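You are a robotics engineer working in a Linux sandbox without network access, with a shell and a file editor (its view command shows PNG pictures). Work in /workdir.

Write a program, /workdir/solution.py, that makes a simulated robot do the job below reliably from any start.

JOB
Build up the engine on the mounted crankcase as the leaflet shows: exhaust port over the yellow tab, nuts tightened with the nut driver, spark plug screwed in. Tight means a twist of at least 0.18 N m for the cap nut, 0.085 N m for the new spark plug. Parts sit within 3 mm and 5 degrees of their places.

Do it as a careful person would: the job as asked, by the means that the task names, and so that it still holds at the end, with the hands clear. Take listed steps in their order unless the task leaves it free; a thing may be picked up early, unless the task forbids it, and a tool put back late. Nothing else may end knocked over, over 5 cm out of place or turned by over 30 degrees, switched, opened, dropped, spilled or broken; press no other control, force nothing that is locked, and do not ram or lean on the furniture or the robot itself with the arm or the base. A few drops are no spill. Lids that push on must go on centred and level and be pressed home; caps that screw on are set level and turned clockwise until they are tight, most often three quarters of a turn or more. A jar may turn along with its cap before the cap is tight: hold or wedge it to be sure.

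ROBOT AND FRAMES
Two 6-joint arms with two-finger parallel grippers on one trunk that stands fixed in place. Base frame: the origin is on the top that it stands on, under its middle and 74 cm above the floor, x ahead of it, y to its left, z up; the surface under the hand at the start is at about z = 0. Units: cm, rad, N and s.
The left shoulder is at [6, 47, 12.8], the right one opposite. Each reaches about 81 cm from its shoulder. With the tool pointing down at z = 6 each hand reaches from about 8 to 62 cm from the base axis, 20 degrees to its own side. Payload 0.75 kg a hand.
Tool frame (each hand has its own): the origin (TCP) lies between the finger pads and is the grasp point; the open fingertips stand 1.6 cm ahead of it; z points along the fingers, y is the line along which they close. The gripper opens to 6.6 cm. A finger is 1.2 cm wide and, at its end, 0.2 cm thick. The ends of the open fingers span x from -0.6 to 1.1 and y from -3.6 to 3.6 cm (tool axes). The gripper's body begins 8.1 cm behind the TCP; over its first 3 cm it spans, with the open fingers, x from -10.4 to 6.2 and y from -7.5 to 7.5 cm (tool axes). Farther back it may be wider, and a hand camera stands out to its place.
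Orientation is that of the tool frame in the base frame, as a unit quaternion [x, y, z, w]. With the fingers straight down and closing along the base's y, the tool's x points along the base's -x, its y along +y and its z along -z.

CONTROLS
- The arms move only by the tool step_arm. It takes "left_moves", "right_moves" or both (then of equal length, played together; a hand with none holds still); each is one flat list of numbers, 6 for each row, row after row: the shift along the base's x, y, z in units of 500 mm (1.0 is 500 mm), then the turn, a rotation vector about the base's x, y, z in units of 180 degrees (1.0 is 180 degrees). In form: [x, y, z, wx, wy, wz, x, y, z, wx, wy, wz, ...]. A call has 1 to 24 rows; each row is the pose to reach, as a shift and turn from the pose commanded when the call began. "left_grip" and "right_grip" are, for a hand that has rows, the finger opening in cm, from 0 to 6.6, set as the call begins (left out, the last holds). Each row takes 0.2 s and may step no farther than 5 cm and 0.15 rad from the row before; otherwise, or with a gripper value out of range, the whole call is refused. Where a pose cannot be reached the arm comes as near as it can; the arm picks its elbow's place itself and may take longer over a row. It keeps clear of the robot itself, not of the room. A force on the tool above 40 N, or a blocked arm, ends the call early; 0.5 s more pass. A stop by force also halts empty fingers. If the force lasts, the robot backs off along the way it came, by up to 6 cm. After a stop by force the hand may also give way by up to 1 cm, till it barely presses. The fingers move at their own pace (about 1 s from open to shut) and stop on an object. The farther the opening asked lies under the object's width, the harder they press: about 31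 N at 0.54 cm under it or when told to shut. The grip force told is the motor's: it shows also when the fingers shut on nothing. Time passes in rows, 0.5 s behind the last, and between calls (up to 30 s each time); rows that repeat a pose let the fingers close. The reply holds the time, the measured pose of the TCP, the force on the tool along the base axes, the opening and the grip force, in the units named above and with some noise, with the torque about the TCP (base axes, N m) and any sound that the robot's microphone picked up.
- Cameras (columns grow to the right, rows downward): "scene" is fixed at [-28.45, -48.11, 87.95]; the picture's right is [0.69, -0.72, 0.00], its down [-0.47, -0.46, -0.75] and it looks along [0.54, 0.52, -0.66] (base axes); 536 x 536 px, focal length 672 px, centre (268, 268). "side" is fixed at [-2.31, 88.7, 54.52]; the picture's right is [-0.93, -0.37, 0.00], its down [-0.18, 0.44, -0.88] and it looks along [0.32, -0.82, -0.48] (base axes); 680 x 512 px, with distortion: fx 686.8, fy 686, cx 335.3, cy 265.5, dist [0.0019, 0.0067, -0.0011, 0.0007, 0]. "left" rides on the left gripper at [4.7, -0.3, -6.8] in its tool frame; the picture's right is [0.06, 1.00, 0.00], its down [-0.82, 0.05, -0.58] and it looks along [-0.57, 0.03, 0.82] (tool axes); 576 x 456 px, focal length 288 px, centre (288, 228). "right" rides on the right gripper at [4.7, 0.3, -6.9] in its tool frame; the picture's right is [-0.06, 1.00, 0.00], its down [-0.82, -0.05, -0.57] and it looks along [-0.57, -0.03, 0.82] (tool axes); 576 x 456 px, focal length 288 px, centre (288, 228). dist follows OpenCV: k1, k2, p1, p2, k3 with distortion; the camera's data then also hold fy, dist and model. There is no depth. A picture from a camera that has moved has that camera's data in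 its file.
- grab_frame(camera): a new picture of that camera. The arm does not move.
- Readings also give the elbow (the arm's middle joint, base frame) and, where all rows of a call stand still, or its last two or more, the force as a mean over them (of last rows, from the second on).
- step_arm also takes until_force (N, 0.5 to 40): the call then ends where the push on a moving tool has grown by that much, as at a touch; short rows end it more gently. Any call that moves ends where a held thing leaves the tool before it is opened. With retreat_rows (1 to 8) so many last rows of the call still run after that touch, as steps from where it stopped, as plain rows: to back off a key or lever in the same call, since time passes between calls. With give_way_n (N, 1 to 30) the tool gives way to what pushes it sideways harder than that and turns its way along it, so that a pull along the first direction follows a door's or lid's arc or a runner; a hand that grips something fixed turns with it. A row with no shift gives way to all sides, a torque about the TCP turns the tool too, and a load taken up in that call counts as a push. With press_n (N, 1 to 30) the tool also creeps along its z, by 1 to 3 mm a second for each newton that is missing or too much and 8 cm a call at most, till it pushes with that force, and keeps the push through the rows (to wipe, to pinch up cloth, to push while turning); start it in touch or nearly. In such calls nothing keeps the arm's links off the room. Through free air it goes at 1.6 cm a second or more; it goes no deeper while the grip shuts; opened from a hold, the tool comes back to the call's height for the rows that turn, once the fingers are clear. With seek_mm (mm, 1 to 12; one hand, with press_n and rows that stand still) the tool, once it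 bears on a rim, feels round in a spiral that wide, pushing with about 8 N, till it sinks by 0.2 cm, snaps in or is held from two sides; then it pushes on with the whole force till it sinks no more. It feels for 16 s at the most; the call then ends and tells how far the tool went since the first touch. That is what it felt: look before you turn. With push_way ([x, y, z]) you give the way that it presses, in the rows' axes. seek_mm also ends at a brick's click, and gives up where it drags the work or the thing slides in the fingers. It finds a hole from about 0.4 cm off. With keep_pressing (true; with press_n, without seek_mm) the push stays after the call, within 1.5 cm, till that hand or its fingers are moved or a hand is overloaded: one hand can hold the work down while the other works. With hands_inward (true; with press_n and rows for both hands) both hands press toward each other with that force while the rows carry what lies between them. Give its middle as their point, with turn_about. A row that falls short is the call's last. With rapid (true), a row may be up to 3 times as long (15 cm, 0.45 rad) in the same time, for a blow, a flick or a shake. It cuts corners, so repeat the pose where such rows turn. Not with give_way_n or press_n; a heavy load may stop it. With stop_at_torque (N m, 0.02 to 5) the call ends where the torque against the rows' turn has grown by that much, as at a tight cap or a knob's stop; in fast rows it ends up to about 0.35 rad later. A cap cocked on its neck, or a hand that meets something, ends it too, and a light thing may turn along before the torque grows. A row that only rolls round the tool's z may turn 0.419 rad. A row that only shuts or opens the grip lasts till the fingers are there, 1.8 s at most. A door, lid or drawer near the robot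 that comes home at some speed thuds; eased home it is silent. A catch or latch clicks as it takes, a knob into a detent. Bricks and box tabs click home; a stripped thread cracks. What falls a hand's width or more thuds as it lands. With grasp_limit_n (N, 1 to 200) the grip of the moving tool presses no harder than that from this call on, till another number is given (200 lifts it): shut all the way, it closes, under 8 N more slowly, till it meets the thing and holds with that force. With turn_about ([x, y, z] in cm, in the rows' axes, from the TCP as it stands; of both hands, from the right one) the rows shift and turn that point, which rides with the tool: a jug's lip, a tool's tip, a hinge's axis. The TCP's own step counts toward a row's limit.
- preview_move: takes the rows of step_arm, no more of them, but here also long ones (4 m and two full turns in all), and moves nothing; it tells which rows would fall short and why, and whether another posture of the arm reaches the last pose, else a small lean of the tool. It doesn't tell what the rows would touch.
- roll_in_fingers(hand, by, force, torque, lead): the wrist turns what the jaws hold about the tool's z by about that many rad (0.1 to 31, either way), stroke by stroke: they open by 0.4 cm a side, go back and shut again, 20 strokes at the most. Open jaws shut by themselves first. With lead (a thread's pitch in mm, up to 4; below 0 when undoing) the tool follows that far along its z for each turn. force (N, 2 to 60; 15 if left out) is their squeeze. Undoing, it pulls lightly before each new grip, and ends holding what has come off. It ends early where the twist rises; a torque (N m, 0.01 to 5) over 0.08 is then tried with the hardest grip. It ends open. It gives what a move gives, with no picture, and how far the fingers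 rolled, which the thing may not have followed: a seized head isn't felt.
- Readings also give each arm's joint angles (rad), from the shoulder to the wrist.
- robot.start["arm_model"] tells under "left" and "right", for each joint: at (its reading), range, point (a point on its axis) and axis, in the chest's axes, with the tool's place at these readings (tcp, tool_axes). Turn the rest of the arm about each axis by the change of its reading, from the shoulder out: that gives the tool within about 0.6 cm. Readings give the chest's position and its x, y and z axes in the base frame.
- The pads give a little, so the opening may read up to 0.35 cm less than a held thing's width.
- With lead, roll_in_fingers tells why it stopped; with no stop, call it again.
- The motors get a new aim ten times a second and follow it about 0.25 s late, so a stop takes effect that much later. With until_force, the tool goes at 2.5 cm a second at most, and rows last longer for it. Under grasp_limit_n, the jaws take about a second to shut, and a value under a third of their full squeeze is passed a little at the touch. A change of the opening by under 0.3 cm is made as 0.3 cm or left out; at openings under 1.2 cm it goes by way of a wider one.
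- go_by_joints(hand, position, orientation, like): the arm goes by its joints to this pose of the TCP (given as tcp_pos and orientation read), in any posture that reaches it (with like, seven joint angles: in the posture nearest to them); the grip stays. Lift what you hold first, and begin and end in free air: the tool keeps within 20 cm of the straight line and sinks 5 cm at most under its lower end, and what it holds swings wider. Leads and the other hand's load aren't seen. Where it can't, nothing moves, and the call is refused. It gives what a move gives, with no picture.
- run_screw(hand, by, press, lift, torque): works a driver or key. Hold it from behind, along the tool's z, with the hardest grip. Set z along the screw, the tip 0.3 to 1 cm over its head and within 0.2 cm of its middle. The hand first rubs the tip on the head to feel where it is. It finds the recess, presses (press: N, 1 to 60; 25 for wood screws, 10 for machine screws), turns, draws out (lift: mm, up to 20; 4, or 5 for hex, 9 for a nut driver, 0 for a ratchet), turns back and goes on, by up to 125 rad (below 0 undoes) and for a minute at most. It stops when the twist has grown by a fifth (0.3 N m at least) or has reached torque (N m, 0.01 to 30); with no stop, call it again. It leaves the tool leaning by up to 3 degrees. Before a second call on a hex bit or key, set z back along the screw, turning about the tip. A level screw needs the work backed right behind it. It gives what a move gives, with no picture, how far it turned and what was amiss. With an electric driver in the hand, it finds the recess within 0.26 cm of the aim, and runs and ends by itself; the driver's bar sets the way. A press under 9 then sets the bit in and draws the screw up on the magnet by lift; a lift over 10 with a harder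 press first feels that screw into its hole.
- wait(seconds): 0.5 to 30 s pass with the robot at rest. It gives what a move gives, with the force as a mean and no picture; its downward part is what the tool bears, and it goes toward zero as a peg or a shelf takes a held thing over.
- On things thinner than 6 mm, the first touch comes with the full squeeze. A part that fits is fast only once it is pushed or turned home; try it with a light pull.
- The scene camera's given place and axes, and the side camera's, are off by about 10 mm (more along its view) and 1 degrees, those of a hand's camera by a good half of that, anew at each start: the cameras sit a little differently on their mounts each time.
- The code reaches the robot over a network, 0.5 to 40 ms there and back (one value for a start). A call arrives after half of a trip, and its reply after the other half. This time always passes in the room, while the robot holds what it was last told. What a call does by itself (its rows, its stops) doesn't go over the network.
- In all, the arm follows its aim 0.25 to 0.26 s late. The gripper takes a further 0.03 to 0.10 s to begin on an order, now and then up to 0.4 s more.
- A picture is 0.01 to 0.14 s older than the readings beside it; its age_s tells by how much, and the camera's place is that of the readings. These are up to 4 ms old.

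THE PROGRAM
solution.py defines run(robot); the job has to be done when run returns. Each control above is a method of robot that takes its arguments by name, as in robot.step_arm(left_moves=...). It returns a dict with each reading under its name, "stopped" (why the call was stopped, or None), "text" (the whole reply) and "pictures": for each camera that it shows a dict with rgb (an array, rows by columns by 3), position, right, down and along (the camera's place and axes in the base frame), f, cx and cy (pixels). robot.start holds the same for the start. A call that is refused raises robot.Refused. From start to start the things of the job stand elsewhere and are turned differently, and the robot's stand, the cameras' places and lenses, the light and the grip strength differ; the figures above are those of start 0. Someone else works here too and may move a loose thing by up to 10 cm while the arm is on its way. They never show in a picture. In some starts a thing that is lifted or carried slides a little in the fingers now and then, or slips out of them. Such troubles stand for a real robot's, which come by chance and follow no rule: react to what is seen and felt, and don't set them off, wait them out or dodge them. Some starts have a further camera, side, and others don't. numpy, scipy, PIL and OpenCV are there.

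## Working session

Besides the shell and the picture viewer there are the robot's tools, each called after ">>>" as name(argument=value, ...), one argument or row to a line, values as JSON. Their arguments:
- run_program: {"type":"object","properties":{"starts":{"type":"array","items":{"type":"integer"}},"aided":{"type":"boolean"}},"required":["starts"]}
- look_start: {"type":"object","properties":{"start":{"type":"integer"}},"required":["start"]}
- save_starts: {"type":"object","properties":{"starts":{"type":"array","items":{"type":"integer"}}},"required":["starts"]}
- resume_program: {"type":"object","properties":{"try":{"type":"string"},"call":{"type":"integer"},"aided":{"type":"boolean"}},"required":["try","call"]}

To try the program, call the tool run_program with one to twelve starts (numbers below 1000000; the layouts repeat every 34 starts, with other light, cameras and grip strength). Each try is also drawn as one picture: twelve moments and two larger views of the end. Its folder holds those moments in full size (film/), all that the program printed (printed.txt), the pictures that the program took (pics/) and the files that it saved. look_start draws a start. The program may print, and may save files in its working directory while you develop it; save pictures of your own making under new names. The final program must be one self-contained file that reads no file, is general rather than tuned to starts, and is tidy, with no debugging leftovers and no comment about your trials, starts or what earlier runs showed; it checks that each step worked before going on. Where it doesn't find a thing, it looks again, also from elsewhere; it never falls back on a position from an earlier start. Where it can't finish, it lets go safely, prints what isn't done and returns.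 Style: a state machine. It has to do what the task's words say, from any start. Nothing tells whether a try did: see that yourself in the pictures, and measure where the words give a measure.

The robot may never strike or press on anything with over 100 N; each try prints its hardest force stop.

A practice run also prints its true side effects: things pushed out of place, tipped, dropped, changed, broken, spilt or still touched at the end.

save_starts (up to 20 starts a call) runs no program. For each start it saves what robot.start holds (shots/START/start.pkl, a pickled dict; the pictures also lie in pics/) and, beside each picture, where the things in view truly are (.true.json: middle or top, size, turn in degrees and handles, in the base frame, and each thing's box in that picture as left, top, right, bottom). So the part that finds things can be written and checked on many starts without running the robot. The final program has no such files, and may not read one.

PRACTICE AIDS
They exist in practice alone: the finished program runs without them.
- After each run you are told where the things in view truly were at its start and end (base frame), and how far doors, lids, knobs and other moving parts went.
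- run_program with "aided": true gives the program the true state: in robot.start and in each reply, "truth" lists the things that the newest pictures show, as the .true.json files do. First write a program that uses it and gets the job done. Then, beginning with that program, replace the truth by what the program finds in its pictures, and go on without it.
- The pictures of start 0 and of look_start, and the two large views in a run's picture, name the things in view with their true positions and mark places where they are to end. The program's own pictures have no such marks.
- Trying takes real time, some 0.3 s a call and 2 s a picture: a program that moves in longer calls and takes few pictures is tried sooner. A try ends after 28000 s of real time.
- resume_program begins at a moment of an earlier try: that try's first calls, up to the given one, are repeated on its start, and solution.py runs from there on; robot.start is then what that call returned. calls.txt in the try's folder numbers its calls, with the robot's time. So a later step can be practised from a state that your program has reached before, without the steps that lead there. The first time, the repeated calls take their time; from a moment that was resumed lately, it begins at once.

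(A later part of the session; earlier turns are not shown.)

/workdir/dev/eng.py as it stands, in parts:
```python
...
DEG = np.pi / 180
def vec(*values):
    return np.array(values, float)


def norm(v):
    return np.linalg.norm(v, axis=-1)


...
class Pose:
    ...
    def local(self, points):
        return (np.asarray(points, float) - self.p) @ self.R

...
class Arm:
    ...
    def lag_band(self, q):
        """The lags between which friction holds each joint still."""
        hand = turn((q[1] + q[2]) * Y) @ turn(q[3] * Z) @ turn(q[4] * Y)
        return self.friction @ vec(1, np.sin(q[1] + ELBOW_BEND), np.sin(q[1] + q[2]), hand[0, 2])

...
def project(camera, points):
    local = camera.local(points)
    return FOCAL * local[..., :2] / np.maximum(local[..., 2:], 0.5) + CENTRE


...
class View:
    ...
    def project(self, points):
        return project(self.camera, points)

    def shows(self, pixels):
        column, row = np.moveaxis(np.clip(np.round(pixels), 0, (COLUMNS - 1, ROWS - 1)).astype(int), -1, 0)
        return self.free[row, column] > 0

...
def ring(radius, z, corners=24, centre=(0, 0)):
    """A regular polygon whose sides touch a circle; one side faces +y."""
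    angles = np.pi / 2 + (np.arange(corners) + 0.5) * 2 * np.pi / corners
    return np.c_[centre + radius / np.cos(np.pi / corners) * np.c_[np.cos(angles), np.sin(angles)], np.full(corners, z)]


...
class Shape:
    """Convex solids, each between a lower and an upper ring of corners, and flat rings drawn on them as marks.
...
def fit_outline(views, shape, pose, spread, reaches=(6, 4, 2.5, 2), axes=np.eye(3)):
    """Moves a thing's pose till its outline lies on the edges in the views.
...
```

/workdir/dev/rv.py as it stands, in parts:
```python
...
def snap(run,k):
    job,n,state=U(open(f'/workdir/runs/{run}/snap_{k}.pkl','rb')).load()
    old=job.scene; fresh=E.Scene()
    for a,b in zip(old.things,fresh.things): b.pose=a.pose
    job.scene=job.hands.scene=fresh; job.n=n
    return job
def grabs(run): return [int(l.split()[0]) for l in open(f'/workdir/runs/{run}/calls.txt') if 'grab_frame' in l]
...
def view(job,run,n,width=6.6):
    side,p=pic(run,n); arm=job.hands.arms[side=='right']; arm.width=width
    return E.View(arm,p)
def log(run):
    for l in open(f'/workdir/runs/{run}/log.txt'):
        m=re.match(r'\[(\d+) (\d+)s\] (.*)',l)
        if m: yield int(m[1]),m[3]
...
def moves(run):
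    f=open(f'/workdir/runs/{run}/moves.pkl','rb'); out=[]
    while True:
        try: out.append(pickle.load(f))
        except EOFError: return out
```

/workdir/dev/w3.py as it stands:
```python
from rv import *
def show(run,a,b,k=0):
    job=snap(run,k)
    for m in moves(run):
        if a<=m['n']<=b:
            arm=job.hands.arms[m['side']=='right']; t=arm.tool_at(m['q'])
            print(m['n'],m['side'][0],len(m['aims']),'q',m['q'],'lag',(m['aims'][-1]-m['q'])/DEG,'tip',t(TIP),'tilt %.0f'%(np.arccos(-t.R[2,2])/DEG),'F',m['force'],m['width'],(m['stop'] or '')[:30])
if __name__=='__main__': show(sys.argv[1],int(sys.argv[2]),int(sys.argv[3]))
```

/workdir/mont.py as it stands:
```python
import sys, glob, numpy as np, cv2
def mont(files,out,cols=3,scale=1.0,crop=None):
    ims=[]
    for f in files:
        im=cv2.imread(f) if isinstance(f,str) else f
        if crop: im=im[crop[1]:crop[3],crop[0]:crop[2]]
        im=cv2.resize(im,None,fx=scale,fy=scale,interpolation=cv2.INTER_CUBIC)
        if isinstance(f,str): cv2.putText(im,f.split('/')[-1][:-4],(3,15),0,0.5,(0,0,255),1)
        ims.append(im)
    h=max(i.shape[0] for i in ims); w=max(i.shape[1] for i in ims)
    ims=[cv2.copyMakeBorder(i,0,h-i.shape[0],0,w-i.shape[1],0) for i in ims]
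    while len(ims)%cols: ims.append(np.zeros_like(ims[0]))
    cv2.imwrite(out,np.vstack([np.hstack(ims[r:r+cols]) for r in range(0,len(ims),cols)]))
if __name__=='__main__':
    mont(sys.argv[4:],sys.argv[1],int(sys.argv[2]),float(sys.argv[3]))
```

```bash
cd /workdir/dev; python3 w3.py 017_start8 594 622 | cut -c1-170; sed -n 596,604p ../runs/017_start8/calls.txt; python3 - <<'EOF'
from rv import *
for m in moves('017_start8'):
    if m['n'] in (597,598,599,600): print(m['n'],m['side'],m['a0'],m['q0']); print(m['aims'])
EOF
```

```text
594 l 6 q [1.28 0.31 1.06 0.   1.75 0.04] lag [-0.2  -0.38 -0.65  0.1   0.01  0.25] tip [18.51  4.79 23.65] tilt 0 F [-3.8 13.1 -7.3] 4.83 
595 l 11 q [ 1.28  0.41  0.59 -0.    2.05  0.04] lag [ 0.16 -0.21 -0.88 -0.19  0.31 -0.11] tip [18.53  4.78 32.41] tilt 4 F [ -3.9  16.2 -12.7] 4.83 
597 l 15 q [-0.13 -0.26  1.32  0.01  2.07 -0.15] lag [-0.09 -1.31  0.02 -0.13  0.04 -0.05] tip [29.57 49.92 36.39] tilt 0 F [7.9 0.  8.5] 4.83 
598 l 4 q [-0.13 -0.34  1.61  0.    1.86 -0.15] lag [ 0.28 -1.36  0.13 -0.17 -0.3   0.43] tip [29.67 50.05 30.41] tilt 0 F [6.9 2.1 6.9] 4.83 
599 r 3 q [-0.14 -0.28  1.41 -0.01  1.98 -0.16] lag [ 0.21 -0.67  1.07  0.75 -0.56 -0.63] tip [ 30.1  -50.55  34.51] tilt 1 F [-5.5  0.1 -7.8] 4.72 
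600 r 18 q [ 1.29  0.43  0.63  0.1   1.6  -0.24] lag [ 0.19 -0.06  0.11  0.91 -1.05 -1.09] tip [18.8   4.69 33.23] tilt 27 F [ -3.7 -13.1  -9.1] 4.72 
602 r 5 q [ 1.3   0.48  0.57  0.08  1.67 -0.24] lag [ 0.08 -1.92  0.46  0.85 -0.71 -1.24] tip [18.89  4.55 31.86] tilt 23 F [ 4.2 15.9 10.3] 4.72 
603 r 2 q [ 1.3   0.49  0.58  0.09  1.67 -0.26] lag [ 0.1  -0.11  0.44  1.09 -0.81 -1.13] tip [18.73  4.83 31.2 ] tilt 23 F [ -4.  -11.   -6.7] 4.72 
604 r 1 q [ 1.3   0.49  0.58  0.1   1.66 -0.25] lag [ 0.03  0.2  -0.15  1.22 -0.61 -0.76] tip [18.51  4.92 31.18] tilt 23 F [-0.3 -1.5  2.6] 4.72 
605 r 15 q [ 1.31  0.49  0.8   0.04  1.58 -0.25] lag [-0.09 -1.93  0.08  0.82 -0.76 -0.95] tip [18.91  4.57 24.28] tilt 15 F [ 4.1 17.8  6.8] 4.72 
606 r 2 q [ 1.31  0.49  0.81  0.06  1.57 -0.26] lag [ 0.12  0.46 -0.78  0.98 -0.39 -1.14] tip [18.67  4.83 24.15] tilt 15 F [-1.7 -5.9 -2.2] 4.72 
607 r 1 q [ 1.31  0.49  0.81  0.06  1.56 -0.26] lag [ 0.1   0.95 -1.54  0.95  0.57 -1.29] tip [18.52  4.9  23.72] tilt 15 F [ -2.3 -11.6  -5.8] 4.72 
608 r 5 q [ 1.31  0.49  0.81  0.06  1.57 -0.26] lag [ 0.1   0.82 -1.34  0.93  0.33 -1.02] tip [18.51  4.88 23.7 ] tilt 15 F [-1.6 -6.9 -0.4] 2.52 
609 r 6 q [ 1.31  0.56  0.55  0.06  1.75 -0.24] lag [ 0.12  1.37 -2.95  0.85  1.15 -0.8 ] tip [18.57  4.52 27.71] tilt 15 F [ -3.3 -15.4 -11.7] 2.52 
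611 r 16 q [ 0.2  -0.3   2.06  0.22  1.53 -2.3 ] lag [ 0.96 -1.11  0.88 -0.08 -1.16 -0.49] tip [ 27.61 -38.18  16.65] tilt 15 F [7.9 2.6 1.5] 2.52 
612 r 3 q [ 0.2  -0.28  2.15  0.22  1.42 -2.33] lag [ 1.6   0.49  0.54 -0.55 -1.15  0.31] tip [ 27.54 -38.38  13.47] tilt 15 F [ 0.2 -0.6  3.3] 2.52 
614 r 3 q [ 0.19 -0.27  2.18  0.23  1.37 -2.33] lag [ 1.63  0.42  0.74 -0.27 -1.31  0.16] tip [ 27.43 -38.23  12.44] tilt 15 F [ 0.7 -1.3  4. ] 2.52 
615 r 1 q [ 0.22 -0.28  2.2   0.23  1.36 -2.33] lag [ 1.77  0.72  0.54 -0.65 -1.16  0.45] tip [ 27.25 -37.8   12.1 ] tilt 15 F [ 0.5 -1.2  3.4] 2.52 
616 r 2 q [ 0.22 -0.27  2.2   0.22  1.36 -2.33] lag [ 1.48  0.56  0.47 -0.46 -1.1   0.56] tip [ 27.22 -37.86  11.98] tilt 15 F [-0.5 -0.9  2.1] 2.52 
617 r 2 q [ 0.2  -0.27  2.2   0.23  1.35 -2.32] lag [ 1.06  0.59  0.39 -0.08 -0.97  0.09] tip [ 27.43 -38.15  11.97] tilt 15 F [-2.3 -0.6  2.1] 2.52 
618 r 2 q [ 0.21 -0.27  2.2   0.22  1.35 -2.34] lag [ 1.35  0.55  0.36 -0.33 -0.56 -0.1 ] tip [ 27.28 -37.96  11.93] tilt 15 F [-1.9  0.2 -1. ] 2.52 
619 r 1 q [ 0.2  -0.27  2.2   0.22  1.35 -2.34] lag [ 1.05  0.51  0.69 -0.34 -1.21  0.22] tip [ 27.38 -38.17  11.87] tilt 15 F [-0.2 -0.2  3.2] 2.52 
620 r 1 q [ 0.21 -0.26  2.2   0.22  1.34 -2.33] lag [ 1.59  0.48  0.75 -0.45 -1.47  0.14] tip [ 27.32 -38.05  11.55] tilt 15 F [ 1.1 -1.2  2.8] 2.52 
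621 r 2 q [ 0.22 -0.26  2.21  0.22  1.34 -2.34] lag [ 1.4   0.58  0.45 -0.37 -1.14 -0.03] tip [ 27.24 -37.85  11.42] tilt 15 F [0.5 0.2 3.6] 2.52 
622 r 5 q [ 0.2  -0.26  2.22  0.23  1.32 -2.35] lag [ 1.04  0.9   0.83 -0.12 -1.4  -0.12] tip [ 27.42 -38.11  11.01] tilt 15 F [ 0.   0.  12.4] 2.52 
596 1146.0 s grab_frame
597 1150.2 s step_arm
598 1151.5 s step_arm
599 1152.8 s step_arm
600 1157.0 s step_arm
601 1157.0 s grab_frame
602 1158.5 s step_arm
603 1159.5 s step_arm
604 1160.2 s step_arm
597 left [ 1.29  0.41  0.57 -0.01  2.06  0.04] [ 1.28  0.41  0.59 -0.    2.05  0.04]
[[ 1.19  0.33  0.63 -0.    2.06  0.03]
 [ 1.1   0.29  0.68  0.    2.06  0.02]
 [ 1.01  0.25  0.73  0.    2.06  0.  ]
 [ 0.91  0.2   0.78  0.    2.06 -0.01]
 [ 0.81  0.15  0.83  0.    2.06 -0.02]
 [ 0.71  0.11  0.88  0.    2.06 -0.04]
 [ 0.6   0.06  0.94  0.    2.06 -0.05]
 [ 0.49  0.01  0.99  0.    2.06 -0.06]
 [ 0.38 -0.05  1.05  0.    2.06 -0.08]
 [ 0.26 -0.1   1.11  0.    2.06 -0.1 ]
 [ 0.14 -0.16  1.18  0.01  2.06 -0.11]
 [ 0.   -0.22  1.25  0.01  2.07 -0.13]
 [-0.09 -0.26  1.29  0.01  2.07 -0.14]
 [-0.13 -0.28  1.32  0.01  2.07 -0.15]
 [-0.13 -0.28  1.32  0.01  2.07 -0.15]]
598 left [-0.13 -0.28  1.32  0.01  2.07 -0.15] [-0.13 -0.26  1.32  0.01  2.07 -0.15]
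[[-0.13 -0.33  1.47  0.    1.95 -0.14]
 [-0.13 -0.35  1.56  0.    1.89 -0.14]
 [-0.13 -0.36  1.61  0.    1.85 -0.14]
 [-0.13 -0.36  1.61  0.    1.85 -0.14]]
599 right [-0.14 -0.36  1.61  0.02  1.85 -0.17] [-0.14 -0.33  1.58  0.    1.86 -0.16]
[[-0.14 -0.3   1.48  0.01  1.93 -0.17]
 [-0.14 -0.29  1.43  0.01  1.97 -0.17]
 [-0.14 -0.29  1.43  0.01  1.97 -0.17]]
600 right [-0.14 -0.29  1.43  0.01  1.97 -0.17] [-0.14 -0.28  1.41 -0.01  1.98 -0.16]
[[-0.02 -0.22  1.34  0.01  1.94 -0.17]
 [ 0.09 -0.16  1.28  0.02  1.91 -0.18]
 [ 0.19 -0.11  1.22  0.03  1.88 -0.18]
 [ 0.3  -0.06  1.17  0.03  1.86 -0.19]
 [ 0.39 -0.01  1.11  0.04  1.83 -0.2 ]
 [ 0.49  0.03  1.06  0.05  1.8  -0.2 ]
 [ 0.58  0.08  1.01  0.06  1.78 -0.21]
 [ 0.67  0.12  0.97  0.07  1.75 -0.22]
 [ 0.75  0.16  0.92  0.07  1.73 -0.22]
 [ 0.84  0.2   0.88  0.08  1.71 -0.23]
 [ 0.92  0.24  0.83  0.09  1.69 -0.23]
 [ 1.    0.28  0.79  0.09  1.66 -0.24]
 [ 1.07  0.32  0.75  0.1   1.64 -0.24]
 [ 1.15  0.36  0.71  0.11  1.62 -0.25]
 [ 1.22  0.39  0.67  0.11  1.6  -0.25]
 [ 1.27  0.42  0.65  0.12  1.59 -0.26]
 [ 1.29  0.43  0.63  0.12  1.58 -0.26]
 [ 1.29  0.43  0.63  0.12  1.58 -0.26]]
```

```bash
cd /workdir/dev; python3 - <<'EOF'
from rv import *
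job=snap('017_start8',12)
for m in moves('017_start8'):
    if m['side']=='right' and 372<m['n']<600:
        arm=job.hands.arms[1]; lo,hi=arm.lag_band(m['q']); lag=m['aims'][-1]-m['q']
        print(m['n'],len(m['aims']),'q',m['q'],'beyond',(lag-np.clip(lag,lo,hi))/DEG,'lag0',(m['a0']-m['q0'])/DEG,m['opt'],m['stop'])
EOF
grep -n "go_by" ../runs/017_start8/calls.txt | tr '\n' ';'
```

```text
374 7 q [ 0.37 -0.93  2.51  0.02  1.11 -0.07] beyond [-0.11  0.    0.    0.05 -0.2  -0.1 ] lag0 [-0.23 -1.5   0.21  0.19  0.16 -0.05] {} None
376 3 q [ 0.35 -0.93  2.41  0.03  1.2  -0.08] beyond [ 0.59  0.    0.   -0.15  0.03  0.7 ] lag0 [-0.22 -0.4  -0.13  0.33 -0.49 -0.35] {} None
377 13 q [ 0.07 -0.17  1.99  0.36  1.69  0.69] beyond [-0.01  0.   -0.01  0.1   0.01  0.13] lag0 [ 0.73  0.47 -0.82 -0.37  0.12  0.75] {} None
379 3 q [ 0.06 -0.16  2.03  0.37  1.64  0.67] beyond [ 0.    0.    0.    0.   -0.11  0.07] lag0 [-0.12  0.03 -0.71  0.38  0.3   0.17] {} None
380 14 q [ 0.07 -0.05  2.19  0.38  1.39  0.58] beyond [ 0.    0.    0.    0.   -0.09  0.15] lag0 [ 0.05 -0.14  0.11 -0.09 -0.3   0.12] {} None
381 5 q [ 0.07 -0.05  2.19  0.38  1.39  0.58] beyond [ 0.    0.    0.    0.   -0.06  0.12] lag0 [ 0.11 -0.03  0.12  0.23 -0.29  0.2 ] {'grasp_limit_n': 200} None
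382 6 q [ 0.07 -0.11  2.12  0.37  1.51  0.62] beyond [ 0.    0.   -0.28  0.    0.23  0.06] lag0 [ 0.06 -0.08  0.1   0.25 -0.25  0.16] {} None
386 39 q [ 1.52  0.23  1.08 -0.22  1.35 -2.74] beyond [ 0.21  0.   -0.19 -0.23  0.    0.  ] lag0 [-0.03 -1.53 -0.9   0.1   0.51  0.1 ] {} None
387 3 q [ 1.5   0.26  1.13 -0.23  1.27 -2.73] beyond [-0.16  0.    0.    0.   -0.05  0.  ] lag0 [ 0.34 -0.22 -1.16 -0.45 -0.05 -0.05] {} None
389 2 q [ 1.5   0.25  1.17 -0.22  1.23 -2.72] beyond [-0.01 -0.15  0.    0.   -0.06  0.09] lag0 [-0.26 -0.26 -0.24  0.03 -0.35 -0.02] {} None
390 1 q [ 1.5   0.25  1.19 -0.23  1.22 -2.71] beyond [ 0.   -0.2   0.07  0.   -0.38  0.  ] lag0 [-0.12 -2.59 -0.08 -0.   -0.36  0.13] {} None
391 2 q [ 1.5   0.24  1.2  -0.23  1.21 -2.72] beyond [ 0.   -0.    0.    0.   -0.12 -0.13] lag0 [ 0.14 -2.63  0.16 -0.18 -0.68 -0.12] {} None
392 2 q [ 1.5   0.24  1.2  -0.23  1.21 -2.72] beyond [-0.09  0.    0.    0.   -0.08  0.  ] lag0 [ 0.04 -2.43 -0.17  0.24 -0.42 -0.38] {} None
393 5 q [ 1.5   0.24  1.24 -0.23  1.17 -2.71] beyond [ 0.    0.    0.   -0.05  0.    0.36] lag0 [-0.2  -2.38 -0.26 -0.2  -0.37 -0.16] {} None
394 12 q [ 1.62  0.67  0.57 -0.55  1.85 -1.76] beyond [ 0.11  0.44 -0.35 -0.13  0.14  0.  ] lag0 [-0.04 -2.43 -0.23 -0.27 -0.08  0.4 ] {} None
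396 5 q [ 1.62  0.67  0.57 -0.55  1.86 -1.76] beyond [ 0.    0.24 -0.09  0.    0.    0.07] lag0 [ 0.25  0.05 -1.13 -0.35  0.35  0.04] {'grasp_limit_n': 200} None
397 12 q [ 1.78  0.7   0.56 -1.21  1.85 -1.82] beyond [ 0.    1.48 -3.32 -0.79  0.44 -2.2 ] lag0 [ 0.06 -0.16 -0.87 -0.2   0.13  0.11] {} None
400 22 q [ 0.57 -0.32  1.2  -0.8   1.8  -0.23] beyond [ 0.61 -0.28  1.23  0.    0.    0.57] lag0 [ 0.14  1.08 -4.06 -1.01  0.68 -2.45] {} None
401 9 q [-0.14 -0.33  1.58  0.    1.86 -0.16] beyond [ 0.   -0.55  1.61  0.69 -0.4  -0.28] lag0 [ 0.75 -1.6   1.43 -0.03 -0.12  0.62] {} None
599 3 q [-0.14 -0.28  1.41 -0.01  1.98 -0.16] beyond [ 0.07  0.    0.9   0.47 -0.32 -0.38] lag0 [-0.02 -1.9   1.77  0.97 -0.64 -0.53] {} None
1:1 1.0 s go_by_joints;2:2 1.8 s go_by_joints;214:214 353.1 s go_by_joints;215:215 353.9 s go_by_joints;217:217 354.7 s go_by_joints;218:218 355.4 s go_by_joints;306:306 486.7 s go_by_joints;307:307 487.5 s go_by_joints;421:421 716.1 s go_by_joints;470:470 848.2 s go_by_joints;529:529 990.8 s go_by_joints;586:586 1133.2 s go_by_joints;651:651 1224.2 s go_by_joints;716:716 1338.8 s go_by_joints;
```

```bash
cd /workdir/dev; cat > w6.py <<'EOF'
from rv import *
rows=[]
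for s in (0,1,2,5,8,10,11,13,22,23,26,31):
    for m in moves(f'017_start{s}'):
        if not m['stop']: rows.append((s,m['n'],m['aims'][-1],m['q'],m['aims'].min(0),m['aims'].max(0)))
for j,(lo,hi) in ((2,(0.3,0.62)),(4,(2.08,2.3)),(1,(0.95,1.3)),(5,(2.85,3.1)),(4,(0,.5))):
    print('joint',j)
    R=sorted([r for r in rows if lo<abs(r[2][j])<hi and (j!=1 or r[2][j]>0)],key=lambda r:abs(r[2][j]))
    A=np.array([abs(r[2][j]) for r in R]); L=np.array([(r[2][j]-r[3][j])*np.sign(r[2][j]) for r in R])/DEG
    for a in np.arange(lo,hi,.02):
        k=(A>=a)&(A<a+.02)
        if k.any(): print('  aim %.2f n %d lag min %.1f med %.1f max %.1f'%(a,k.sum(),L[k].min(),np.median(L[k]),L[k].max()), [(r[0],r[1]) for r,kk,l in zip(R,k,L) if kk and abs(l)>2][:5])
EOF
python3 w6.py
```

```text
joint 2
  aim 0.40 n 5 lag min -2.7 med -0.9 max 0.9 [(23, 269), (23, 277)]
  aim 0.42 n 8 lag min -3.0 med -0.8 max 1.3 [(2, 548)]
  aim 0.44 n 4 lag min -3.0 med -0.1 max 1.1 [(13, 521)]
  aim 0.46 n 11 lag min -1.1 med -0.6 max 0.8 []
  aim 0.48 n 16 lag min -4.1 med -0.9 max 1.3 [(22, 407), (23, 332), (31, 235), (8, 397)]
  aim 0.50 n 27 lag min -4.2 med -1.3 max 1.7 [(8, 609), (23, 432), (5, 585), (5, 601), (5, 597)]
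  aim 0.52 n 37 lag min -2.1 med -0.7 max 0.7 [(11, 428)]
  aim 0.54 n 43 lag min -2.2 med -0.6 max 1.9 [(2, 114), (2, 171), (5, 297)]
  aim 0.56 n 31 lag min -3.5 med -0.3 max 0.7 [(0, 490)]
  aim 0.58 n 52 lag min -2.1 med -0.6 max 2.2 [(22, 174), (11, 479), (11, 446)]
  aim 0.60 n 79 lag min -2.1 med -0.3 max 2.3 [(11, 56), (13, 542)]
joint 4
  aim 2.08 n 5 lag min -0.7 med -0.0 max 0.4 []
  aim 2.10 n 4 lag min -0.1 med 0.3 max 0.6 []
  aim 2.12 n 4 lag min -0.4 med 0.2 max 0.6 []
joint 1
  aim 0.95 n 10 lag min -1.5 med -0.6 max -0.5 []
  aim 0.97 n 3 lag min -0.8 med -0.5 max 0.2 []
joint 5
  aim 2.87 n 6 lag min -0.7 med -0.2 max 0.2 []
  aim 2.89 n 3 lag min 0.2 med 0.5 max 0.9 []
joint 4
  aim 0.38 n 2 lag min -0.1 med -0.1 max -0.1 []
  aim 0.40 n 4 lag min -0.5 med -0.2 max -0.0 []
  aim 0.42 n 1 lag min -0.2 med -0.2 max -0.2 []
  aim 0.44 n 10 lag min -0.5 med -0.2 max 0.1 []
  aim 0.46 n 6 lag min -0.3 med 0.3 max 0.6 []
```

```bash
cd /workdir/dev; cat > w7.py <<'EOF'
from rv import *
for s in (0,1,2,5,8,10,11,13,22,23,26,31):
    run=f'017_start{s}'; k=max(int(f.split('_')[-1][:-4]) for f in glob.glob(f'../runs/{run}/snap_*.pkl')); job=snap(run,k); B=[]
    for m in moves(run):
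        if m['stop'] or m['opt'] or len(m['aims'])<4 or abs(m['q']-m['q0']).max()<.25 or m['n']<45: continue
        arm=job.hands.arms[m['side']=='right']; lo,hi=arm.lag_band(m['q']); lag=m['aims'][-1]-m['q']; b=abs(lag-np.clip(lag,lo,hi))/DEG
        B.append((b.max(),m['n'],m['side'][0],int(b.argmax()),round(float(min(m['aims'][:,2])),2)))
    v=np.array([b[0] for b in B]); print(s,len(B),np.percentile(v,(50,80,90,95)),[(round(float(b[0]),1),*b[1:]) for b in B if b[0]>1.0][:9])
EOF
python3 w7.py
```

```text
0 138 [0.24 0.41 0.64 1.01] [(1.2, 204, 'l', 2, 0.63), (1.3, 381, 'l', 1, 1.04), (1.0, 391, 'l', 1, 1.08), (1.1, 408, 'l', 1, 1.11), (1.1, 426, 'l', 2, 1.08), (10.4, 486, 'l', 2, 0.2), (3.7, 489, 'l', 2, 0.52), (2.8, 490, 'l', 2, 0.57)]
1 108 [0.21 0.39 0.53 0.7 ] [(1.1, 367, 'r', 5, 1.83), (1.0, 390, 'r', 1, 0.8)]
2 166 [0.3  0.54 0.71 9.52] [(1.3, 114, 'r', 2, 0.55), (20.2, 310, 'l', 0, 1.66), (13.2, 316, 'r', 0, 0.95), (15.4, 321, 'r', 5, 1.97), (9.5, 324, 'r', 3, 2.06), (1.0, 366, 'l', 2, 0.92), (20.9, 376, 'l', 0, 1.66), (13.3, 382, 'r', 0, 0.97), (15.5, 387, 'r', 5, 1.98)]
5 118 [0.22 0.38 0.59 0.7 ] [(1.0, 346, 'r', 2, 0.77), (1.3, 438, 'l', 1, 1.04), (1.1, 617, 'r', 2, 0.5)]
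8 131 [0.22 0.38 0.48 0.78] [(3.5, 397, 'r', 2, 0.48), (1.1, 400, 'r', 2, 0.56), (1.5, 401, 'r', 2, 1.26), (2.3, 609, 'r', 2, 0.5)]
10 68 [0.22 0.4  0.55 0.72] []
11 151 [0.35 0.64 0.84 1.1 ] [(1.1, 123, 'r', 1, 0.92), (1.2, 144, 'r', 2, 1.12), (1.7, 155, 'l', 2, 0.89), (1.9, 353, 'r', 2, 0.66), (1.6, 428, 'r', 2, 0.49), (1.5, 456, 'r', 2, 0.5), (1.6, 479, 'r', 2, 0.54), (1.1, 549, 'r', 2, 0.57), (1.1, 579, 'r', 2, 0.59)]
13 196 [0.27 0.46 0.63 0.8 ] [(1.0, 75, 'l', 2, 1.03), (1.3, 310, 'r', 5, 2.57), (1.0, 368, 'r', 2, 0.46), (1.1, 369, 'r', 2, 0.46), (2.4, 521, 'r', 2, 0.45), (1.7, 533, 'r', 2, 0.65), (1.4, 542, 'r', 2, 0.61)]
22 188 [0.31 0.51 0.63 0.84] [(1.5, 379, 'r', 2, 0.67), (1.3, 464, 'r', 1, 1.09), (1.5, 476, 'r', 1, 1.11), (1.2, 491, 'r', 1, 1.16), (1.0, 693, 'l', 2, 1.43), (1.1, 741, 'r', 5, 1.9)]
23 99 [0.21 0.34 0.48 1.07] [(1.0, 197, 'r', 2, 0.53), (1.7, 269, 'r', 2, 0.41), (1.7, 292, 'l', 1, 0.71), (1.3, 306, 'l', 1, 0.71), (1.7, 327, 'l', 2, 0.63), (1.9, 332, 'l', 2, 0.49)]
26 13 [0.32 0.4  0.55 0.59] []
31 119 [0.22 0.35 0.52 0.76] [(1.1, 61, 'r', 4, 0.67), (1.3, 222, 'r', 2, 1.14), (1.7, 252, 'r', 2, 0.51), (1.4, 339, 'l', 2, 0.43)]
```

```bash
cd /workdir/dev; python3 w3.py 017_start2 300 326 | cut -c1-190; python3 w3.py 017_start0 484 490 | cut -c1-190; python3 - <<'EOF'
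from rv import *
for m in moves('017_start2'):
    if m['n'] in (310,): print(m['n'],m['side'],m['a0'],m['q0'],m['q']); print(m['aims'][-8:])
EOF
```

```text
300 l 14 q [ 0.36  0.69  0.95  0.16  1.12 -0.54] lag [ 0.12  0.15 -1.78  0.38  0.1  -0.21] tip [62.72 22.97 10.3 ] tilt 25 F [-14.9   6.   -2.1] 6.6 
302 l 15 q [-0.1  -0.34  1.61 -0.05  1.88 -0.15] lag [-0.11 -0.93 -0.21  0.01  0.33  0.36] tip [29.53 50.03 30.41] tilt 0 F [7.5 0.8 5.4] 6.6 
303 r 14 q [ 0.14  0.8   0.76  0.38  1.36 -1.04] lag [ 0.25 -0.5  -0.55  0.49 -0.43 -0.04] tip [ 64.85 -30.7    9.61] tilt 25 F [-17.3  -3.4  -2.4] 6.57 
305 r 3 q [ 0.14  0.8   0.77  0.38  1.35 -1.04] lag [ 0.23 -1.89  0.19  0.41 -0.27 -0.12] tip [ 64.85 -30.63   9.63] tilt 25 F [-2.1 -0.7 -1.3] 6.57 
307 r 4 q [ 0.11  0.88  0.67  0.49  1.39 -1.19] lag [-0.15 -0.36 -0.88  0.5   0.29 -0.01] tip [ 66.01 -30.59   8.88] tilt 30 F [-18.8  -1.9  -3.1] 6.57 
310 l 21 q [ 2.48 -0.3   2.45  0.07  1.21  0.3 ] lag [20.29  0.4   6.95  0.98 -5.62  3.34] tip [-8.82 38.21  5.78] tilt 14 F [-0.3 -1.4  4.4] 6.6 
312 l 6 q [ 2.46 -0.28  2.45  0.07  1.21  0.3 ] lag [21.14 -0.68  6.75  0.85 -5.54  3.55] tip [-8.55 38.23  5.36] tilt 15 F [-6.4 -5.7  0.3] 6.6 
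314 r 15 q [ 0.16 -0.07  0.89  0.42  1.49 -0.96] lag [ 0.25 -2.14  0.44  0.03 -0.29  0.24] tip [ 44.69 -32.24  50.66] tilt 54 F [ 9.2  0.7 11.4] 6.57 
316 r 27 q [ 2.59 -0.21  2.38  0.05  1.17 -0.09] lag [13.33 -2.28  8.04 -1.96 -1.7   4.63] tip [-11.88 -37.1    5.39] tilt 10 F [-7.2  5.1 -1. ] 6.57 
318 r 4 q [ 2.59 -0.22  2.37  0.04  1.18 -0.09] lag [13.19 -1.87  8.73 -1.96 -2.52  4.76] tip [-12.06 -37.05   5.84] tilt 9 F [-6.8  5.5 -2.1] 6.57 
321 r 21 q [ 0.63 -0.    1.97  0.1   1.35  0.27] lag [ -8.02   4.32   0.19  -5.09   1.38 -15.46] tip [ 28.89 -27.71  10.04] tilt 10 F [ 5.1  4.9 -0.6] 6.57 
322 r 4 q [0.63 0.02 2.04 0.11 1.25 0.26] lag [ -7.92   6.14  -0.38  -5.5    1.11 -15.24] tip [ 28.6  -27.93   7.37] tilt 10 F [0.4 0.9 4.3] 6.57 
324 r 17 q [ 0.83 -0.08  2.12 -0.12  1.21 -1.01] lag [-5.86 -1.19  8.59 -9.71 -9.41 -9.13] tip [ 27.05 -27.96   8.07] tilt 9 F [3.  1.5 2.6] 6.57 
484 l 5 q [0.82 0.53 0.73 0.25 1.95 1.42] lag [ 0.14  0.   -1.23 -0.23  0.55 -0.12] tip [34.32  9.02 23.95] tilt 15 F [ 6.9 -7.9  5.2] 4.73 
486 l 22 q [0.82 0.6  0.39 0.3  2.21 1.51] lag [  0.13   1.35 -10.96   1.84   6.49   2.53] tip [32.93 10.47 29.72] tilt 15 F [ 18.7 -22.9   5.2] 4.91 
488 l 9 q [ 0.6   0.54  0.88 -0.3   1.86  1.6 ] lag [-0.01 -1.29 -0.87 -0.25  0.98 -0.1 ] tip [48.31 25.19 19.19] tilt 18 F [ 7.  -4.7  5.4] 4.73 
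489 l 9 q [ 0.99  0.24  0.59 -0.31  2.01  1.67] lag [ 0.26 -0.08 -4.21 -0.54  2.29 -0.58] tip [33.23 16.08 40.7 ] tilt 22 F [ 6.1 -8.9  9.1] 4.73 
490 l 9 q [0.91 0.38 0.63 0.05 1.89 2.51] lag [-0.1   0.66 -3.46  0.28  1.69  0.54] tip [34.09  8.89 33.56] tilt 14 F [ -8.9  10.9 -11. ] 4.73 
310 left [-0.1  -0.36  1.61 -0.05  1.89 -0.14] [-0.1  -0.34  1.61 -0.05  1.88 -0.15] [ 2.48 -0.3   2.45  0.07  1.21  0.3 ]
[[ 2.02 -0.31  2.3   0.05  1.33  0.22]
 [ 2.19 -0.3   2.35  0.05  1.28  0.25]
 [ 2.35 -0.3   2.41  0.06  1.24  0.28]
 [ 2.51 -0.3   2.46  0.07  1.2   0.3 ]
 [ 2.67 -0.3   2.51  0.08  1.16  0.33]
 [ 2.78 -0.29  2.55  0.08  1.13  0.35]
 [ 2.83 -0.29  2.57  0.08  1.11  0.36]
 [ 2.83 -0.29  2.57  0.08  1.11  0.36]]
```

```bash
cd /workdir/dev; cp -r ../src ../dev/src_017; cat > w8.py <<'EOF'
from rv import *
# radius of the stand's hole, and where it is in the stand
for run in ('017_start8','017_start5','017_start11','017_start13','017_start22','017_start1','017_start0'):
    job=snap(run,8); sc=job.scene; L=list(log(run))
    for n in [n for n in grabs(run) if n>job.n]:
        v=view(job,run,n,2.5); c=sc.stand.pose((0,0,4))
        if norm(v.camera.p-c)>24 or not v.shows(v.project(c)): continue
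        f=fit_outline([v],sc.stand.shape,sc.stand.pose,vec(.5,.5,.05,.01,.01,.1),(10,7,4,2.5,2))
        out=[]
        for r in (1.0,1.05,1.1,1.15,1.2):
            g=fit_outline([v],Shape(marks=[ring(r,4,36)],gap=.08),f.pose,vec(.1,.1,0,0,0,0),(3,2,2)); out.append((g.count,r,f.pose.local(g.pose.p)[:2]))
        b=max(out,key=lambda o:o[0])
        if b[0]>35: print(run,n,'share %.2f'%f.share,[round(o[0]) for o in out],b[1],b[2])
EOF
python3 w8.py; grep -h "truth" ../runs/017_start13/log.txt | tail -30 | head -5;  grep -h "truth" ../runs/017_start22/log.txt | grep "tilt [89]" | head -4; grep -i "driver" ../runs/017_start13/printed.txt | tail -3
```

```text
017_start8 375 share 0.88 [39, 71, 77, 62, 38] 1.1 [-0.  0.]
017_start8 613 share 0.83 [35, 42, 44, 38, 28] 1.1 [-0.    0.02]
017_start8 623 share 0.82 [29, 42, 53, 57, 47] 1.15 [0.02 0.02]
017_start8 625 share 0.76 [35, 41, 45, 40, 35] 1.1 [-0.01  0.02]
017_start8 636 share 0.80 [27, 38, 45, 46, 39] 1.15 [-0.06 -0.03]
017_start8 652 share 0.81 [32, 43, 51, 49, 45] 1.1 [0.01 0.02]
017_start8 654 share 0.90 [44, 50, 54, 42, 40] 1.1 [-0.01  0.03]
017_start8 662 share 0.78 [28, 48, 53, 58, 56] 1.15 [-0.02  0.  ]
017_start8 667 share 0.68 [37, 49, 51, 53, 35] 1.15 [-0.03 -0.06]
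017_start5 362 share 0.89 [38, 67, 77, 59, 43] 1.1 [0.01 0.01]
017_start5 365 share 0.76 [42, 53, 55, 50, 39] 1.1 [0. 0.]
017_start5 370 share 0.98 [35, 47, 53, 54, 47] 1.15 [0.04 0.08]
017_start5 629 share 0.96 [46, 55, 58, 48, 40] 1.1 [0.   0.03]
017_start5 640 share 0.89 [39, 48, 55, 58, 42] 1.15 [0.01 0.09]
017_start5 642 share 0.94 [47, 52, 57, 45, 38] 1.1 [-0.02  0.02]
017_start5 649 share 0.88 [37, 39, 50, 52, 48] 1.15 [0.02 0.09]
017_start5 651 share 0.93 [44, 49, 52, 42, 38] 1.1 [-0.01  0.03]
017_start5 661 share 0.95 [30, 38, 48, 49, 42] 1.15 [0.03 0.09]
017_start5 663 share 0.93 [47, 53, 56, 44, 42] 1.1 [-0.    0.03]
017_start5 674 share 0.95 [26, 39, 45, 49, 47] 1.15 [0.04 0.09]
017_start5 685 share 0.73 [45, 55, 57, 51, 36] 1.1 [0.01 0.01]
017_start11 344 share 0.90 [53, 64, 78, 58, 50] 1.1 [0.01 0.02]
017_start11 347 share 0.89 [33, 36, 47, 51, 44] 1.15 [-0.02  0.07]
017_start11 352 share 0.88 [44, 58, 59, 57, 43] 1.1 [-0.    0.04]
017_start11 591 share 0.73 [32, 34, 35, 35, 36] 1.2 [0.11 0.09]
017_start11 614 share 0.75 [33, 35, 35, 35, 33] 1.15 [0.07 0.06]
017_start11 626 share 0.77 [35, 51, 52, 49, 43] 1.1 [0.02 0.02]
017_start11 642 share 0.76 [36, 34, 26, 29, 34] 1.0 [0.  0.1]
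017_start13 343 share 0.82 [47, 72, 76, 52, 36] 1.1 [0.02 0.01]
017_start13 346 share 0.77 [37, 39, 40, 41, 45] 1.2 [0.08 0.11]
017_start13 351 share 0.80 [48, 53, 52, 52, 43] 1.05 [-0.01 -0.01]
017_start13 606 share 0.75 [40, 42, 44, 42, 37] 1.1 [-0.02 -0.02]
017_start13 637 share 0.76 [36, 38, 37, 34, 32] 1.05 [-0.03  0.02]
017_start13 649 share 1.00 [64, 82, 65, 44, 37] 1.05 [-0. -0.]
017_start13 652 share 0.91 [62, 83, 69, 46, 33] 1.05 [ 0. -0.]
017_start22 324 share 0.89 [47, 69, 75, 53, 37] 1.1 [0. 0.]
017_start22 326 share 0.77 [35, 38, 40, 41, 48] 1.2 [0.11 0.06]
017_start22 331 share 0.78 [47, 55, 55, 56, 49] 1.15 [0.08 0.05]
017_start1 368 share 0.88 [50, 73, 77, 61, 38] 1.1 [-0.02  0.01]
017_start1 371 share 0.75 [45, 50, 51, 43, 35] 1.1 [-0.02 -0.  ]
017_start1 376 share 0.89 [37, 47, 48, 44, 48] 1.1 [-0.02  0.02]
017_start0 328 share 0.89 [45, 71, 75, 54, 39] 1.1 [0.01 0.02]
017_start0 338 share 0.94 [35, 46, 52, 53, 35] 1.15 [0.08 0.03]
017_start0 341 share 0.94 [33, 47, 55, 54, 33] 1.1 [0.03 0.01]
017_start0 344 share 0.94 [37, 44, 53, 55, 36] 1.15 [0.08 0.02]
[478 843s]    truth [29.9, -5.8, 24.2] [17.3, 31.1] yaw -58.0 tilt 0 mine [29.76 -5.7  24.11]
[481 850s]    truth [29.9, -5.8, 24.2] [17.3, 31.1] yaw -58.0 tilt 0 mine [29.82 -5.64 24.13]
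[511 944s]    truth [29.9, -5.8, 23.6] [16.7, 30.5] yaw 30.0 tilt 0 mine [29.81 -5.64 23.55]
[513 946s]    truth [29.9, -5.8, 23.6] [16.7, 30.5] yaw 30.0 tilt 0 mine [29.81 -5.64 23.55]
[520 956s]    truth [29.8, -5.9, 26.9] [20.0, 33.9] yaw 32.0 tilt 1 mine [29.93 -5.65 26.94]
[538 932s]    truth [5.4, 14.8, 1.3] [-0.6, 3.3] yaw -80.0 tilt 90 mine [19.4  -0.54 24.01]
[541 937s]    truth [5.4, 14.8, 1.3] [-0.6, 3.3] yaw -80.0 tilt 90 mine [19.4  -0.54 24.01]
[556 964s]    truth [5.4, 14.8, 1.3] [-0.6, 3.3] yaw -80.0 tilt 90 mine [ 8.19 -1.08  6.91]
[595 1030s]    truth [5.4, 14.8, 1.3] [-0.6, 3.3] yaw -80.0 tilt 90 mine [49.63 20.34  6.95]
Trouble: the nut driver is nowhere to be seen.
Trouble: the nut driver is nowhere to be seen.
Trouble: the nut driver is nowhere to be seen.
```

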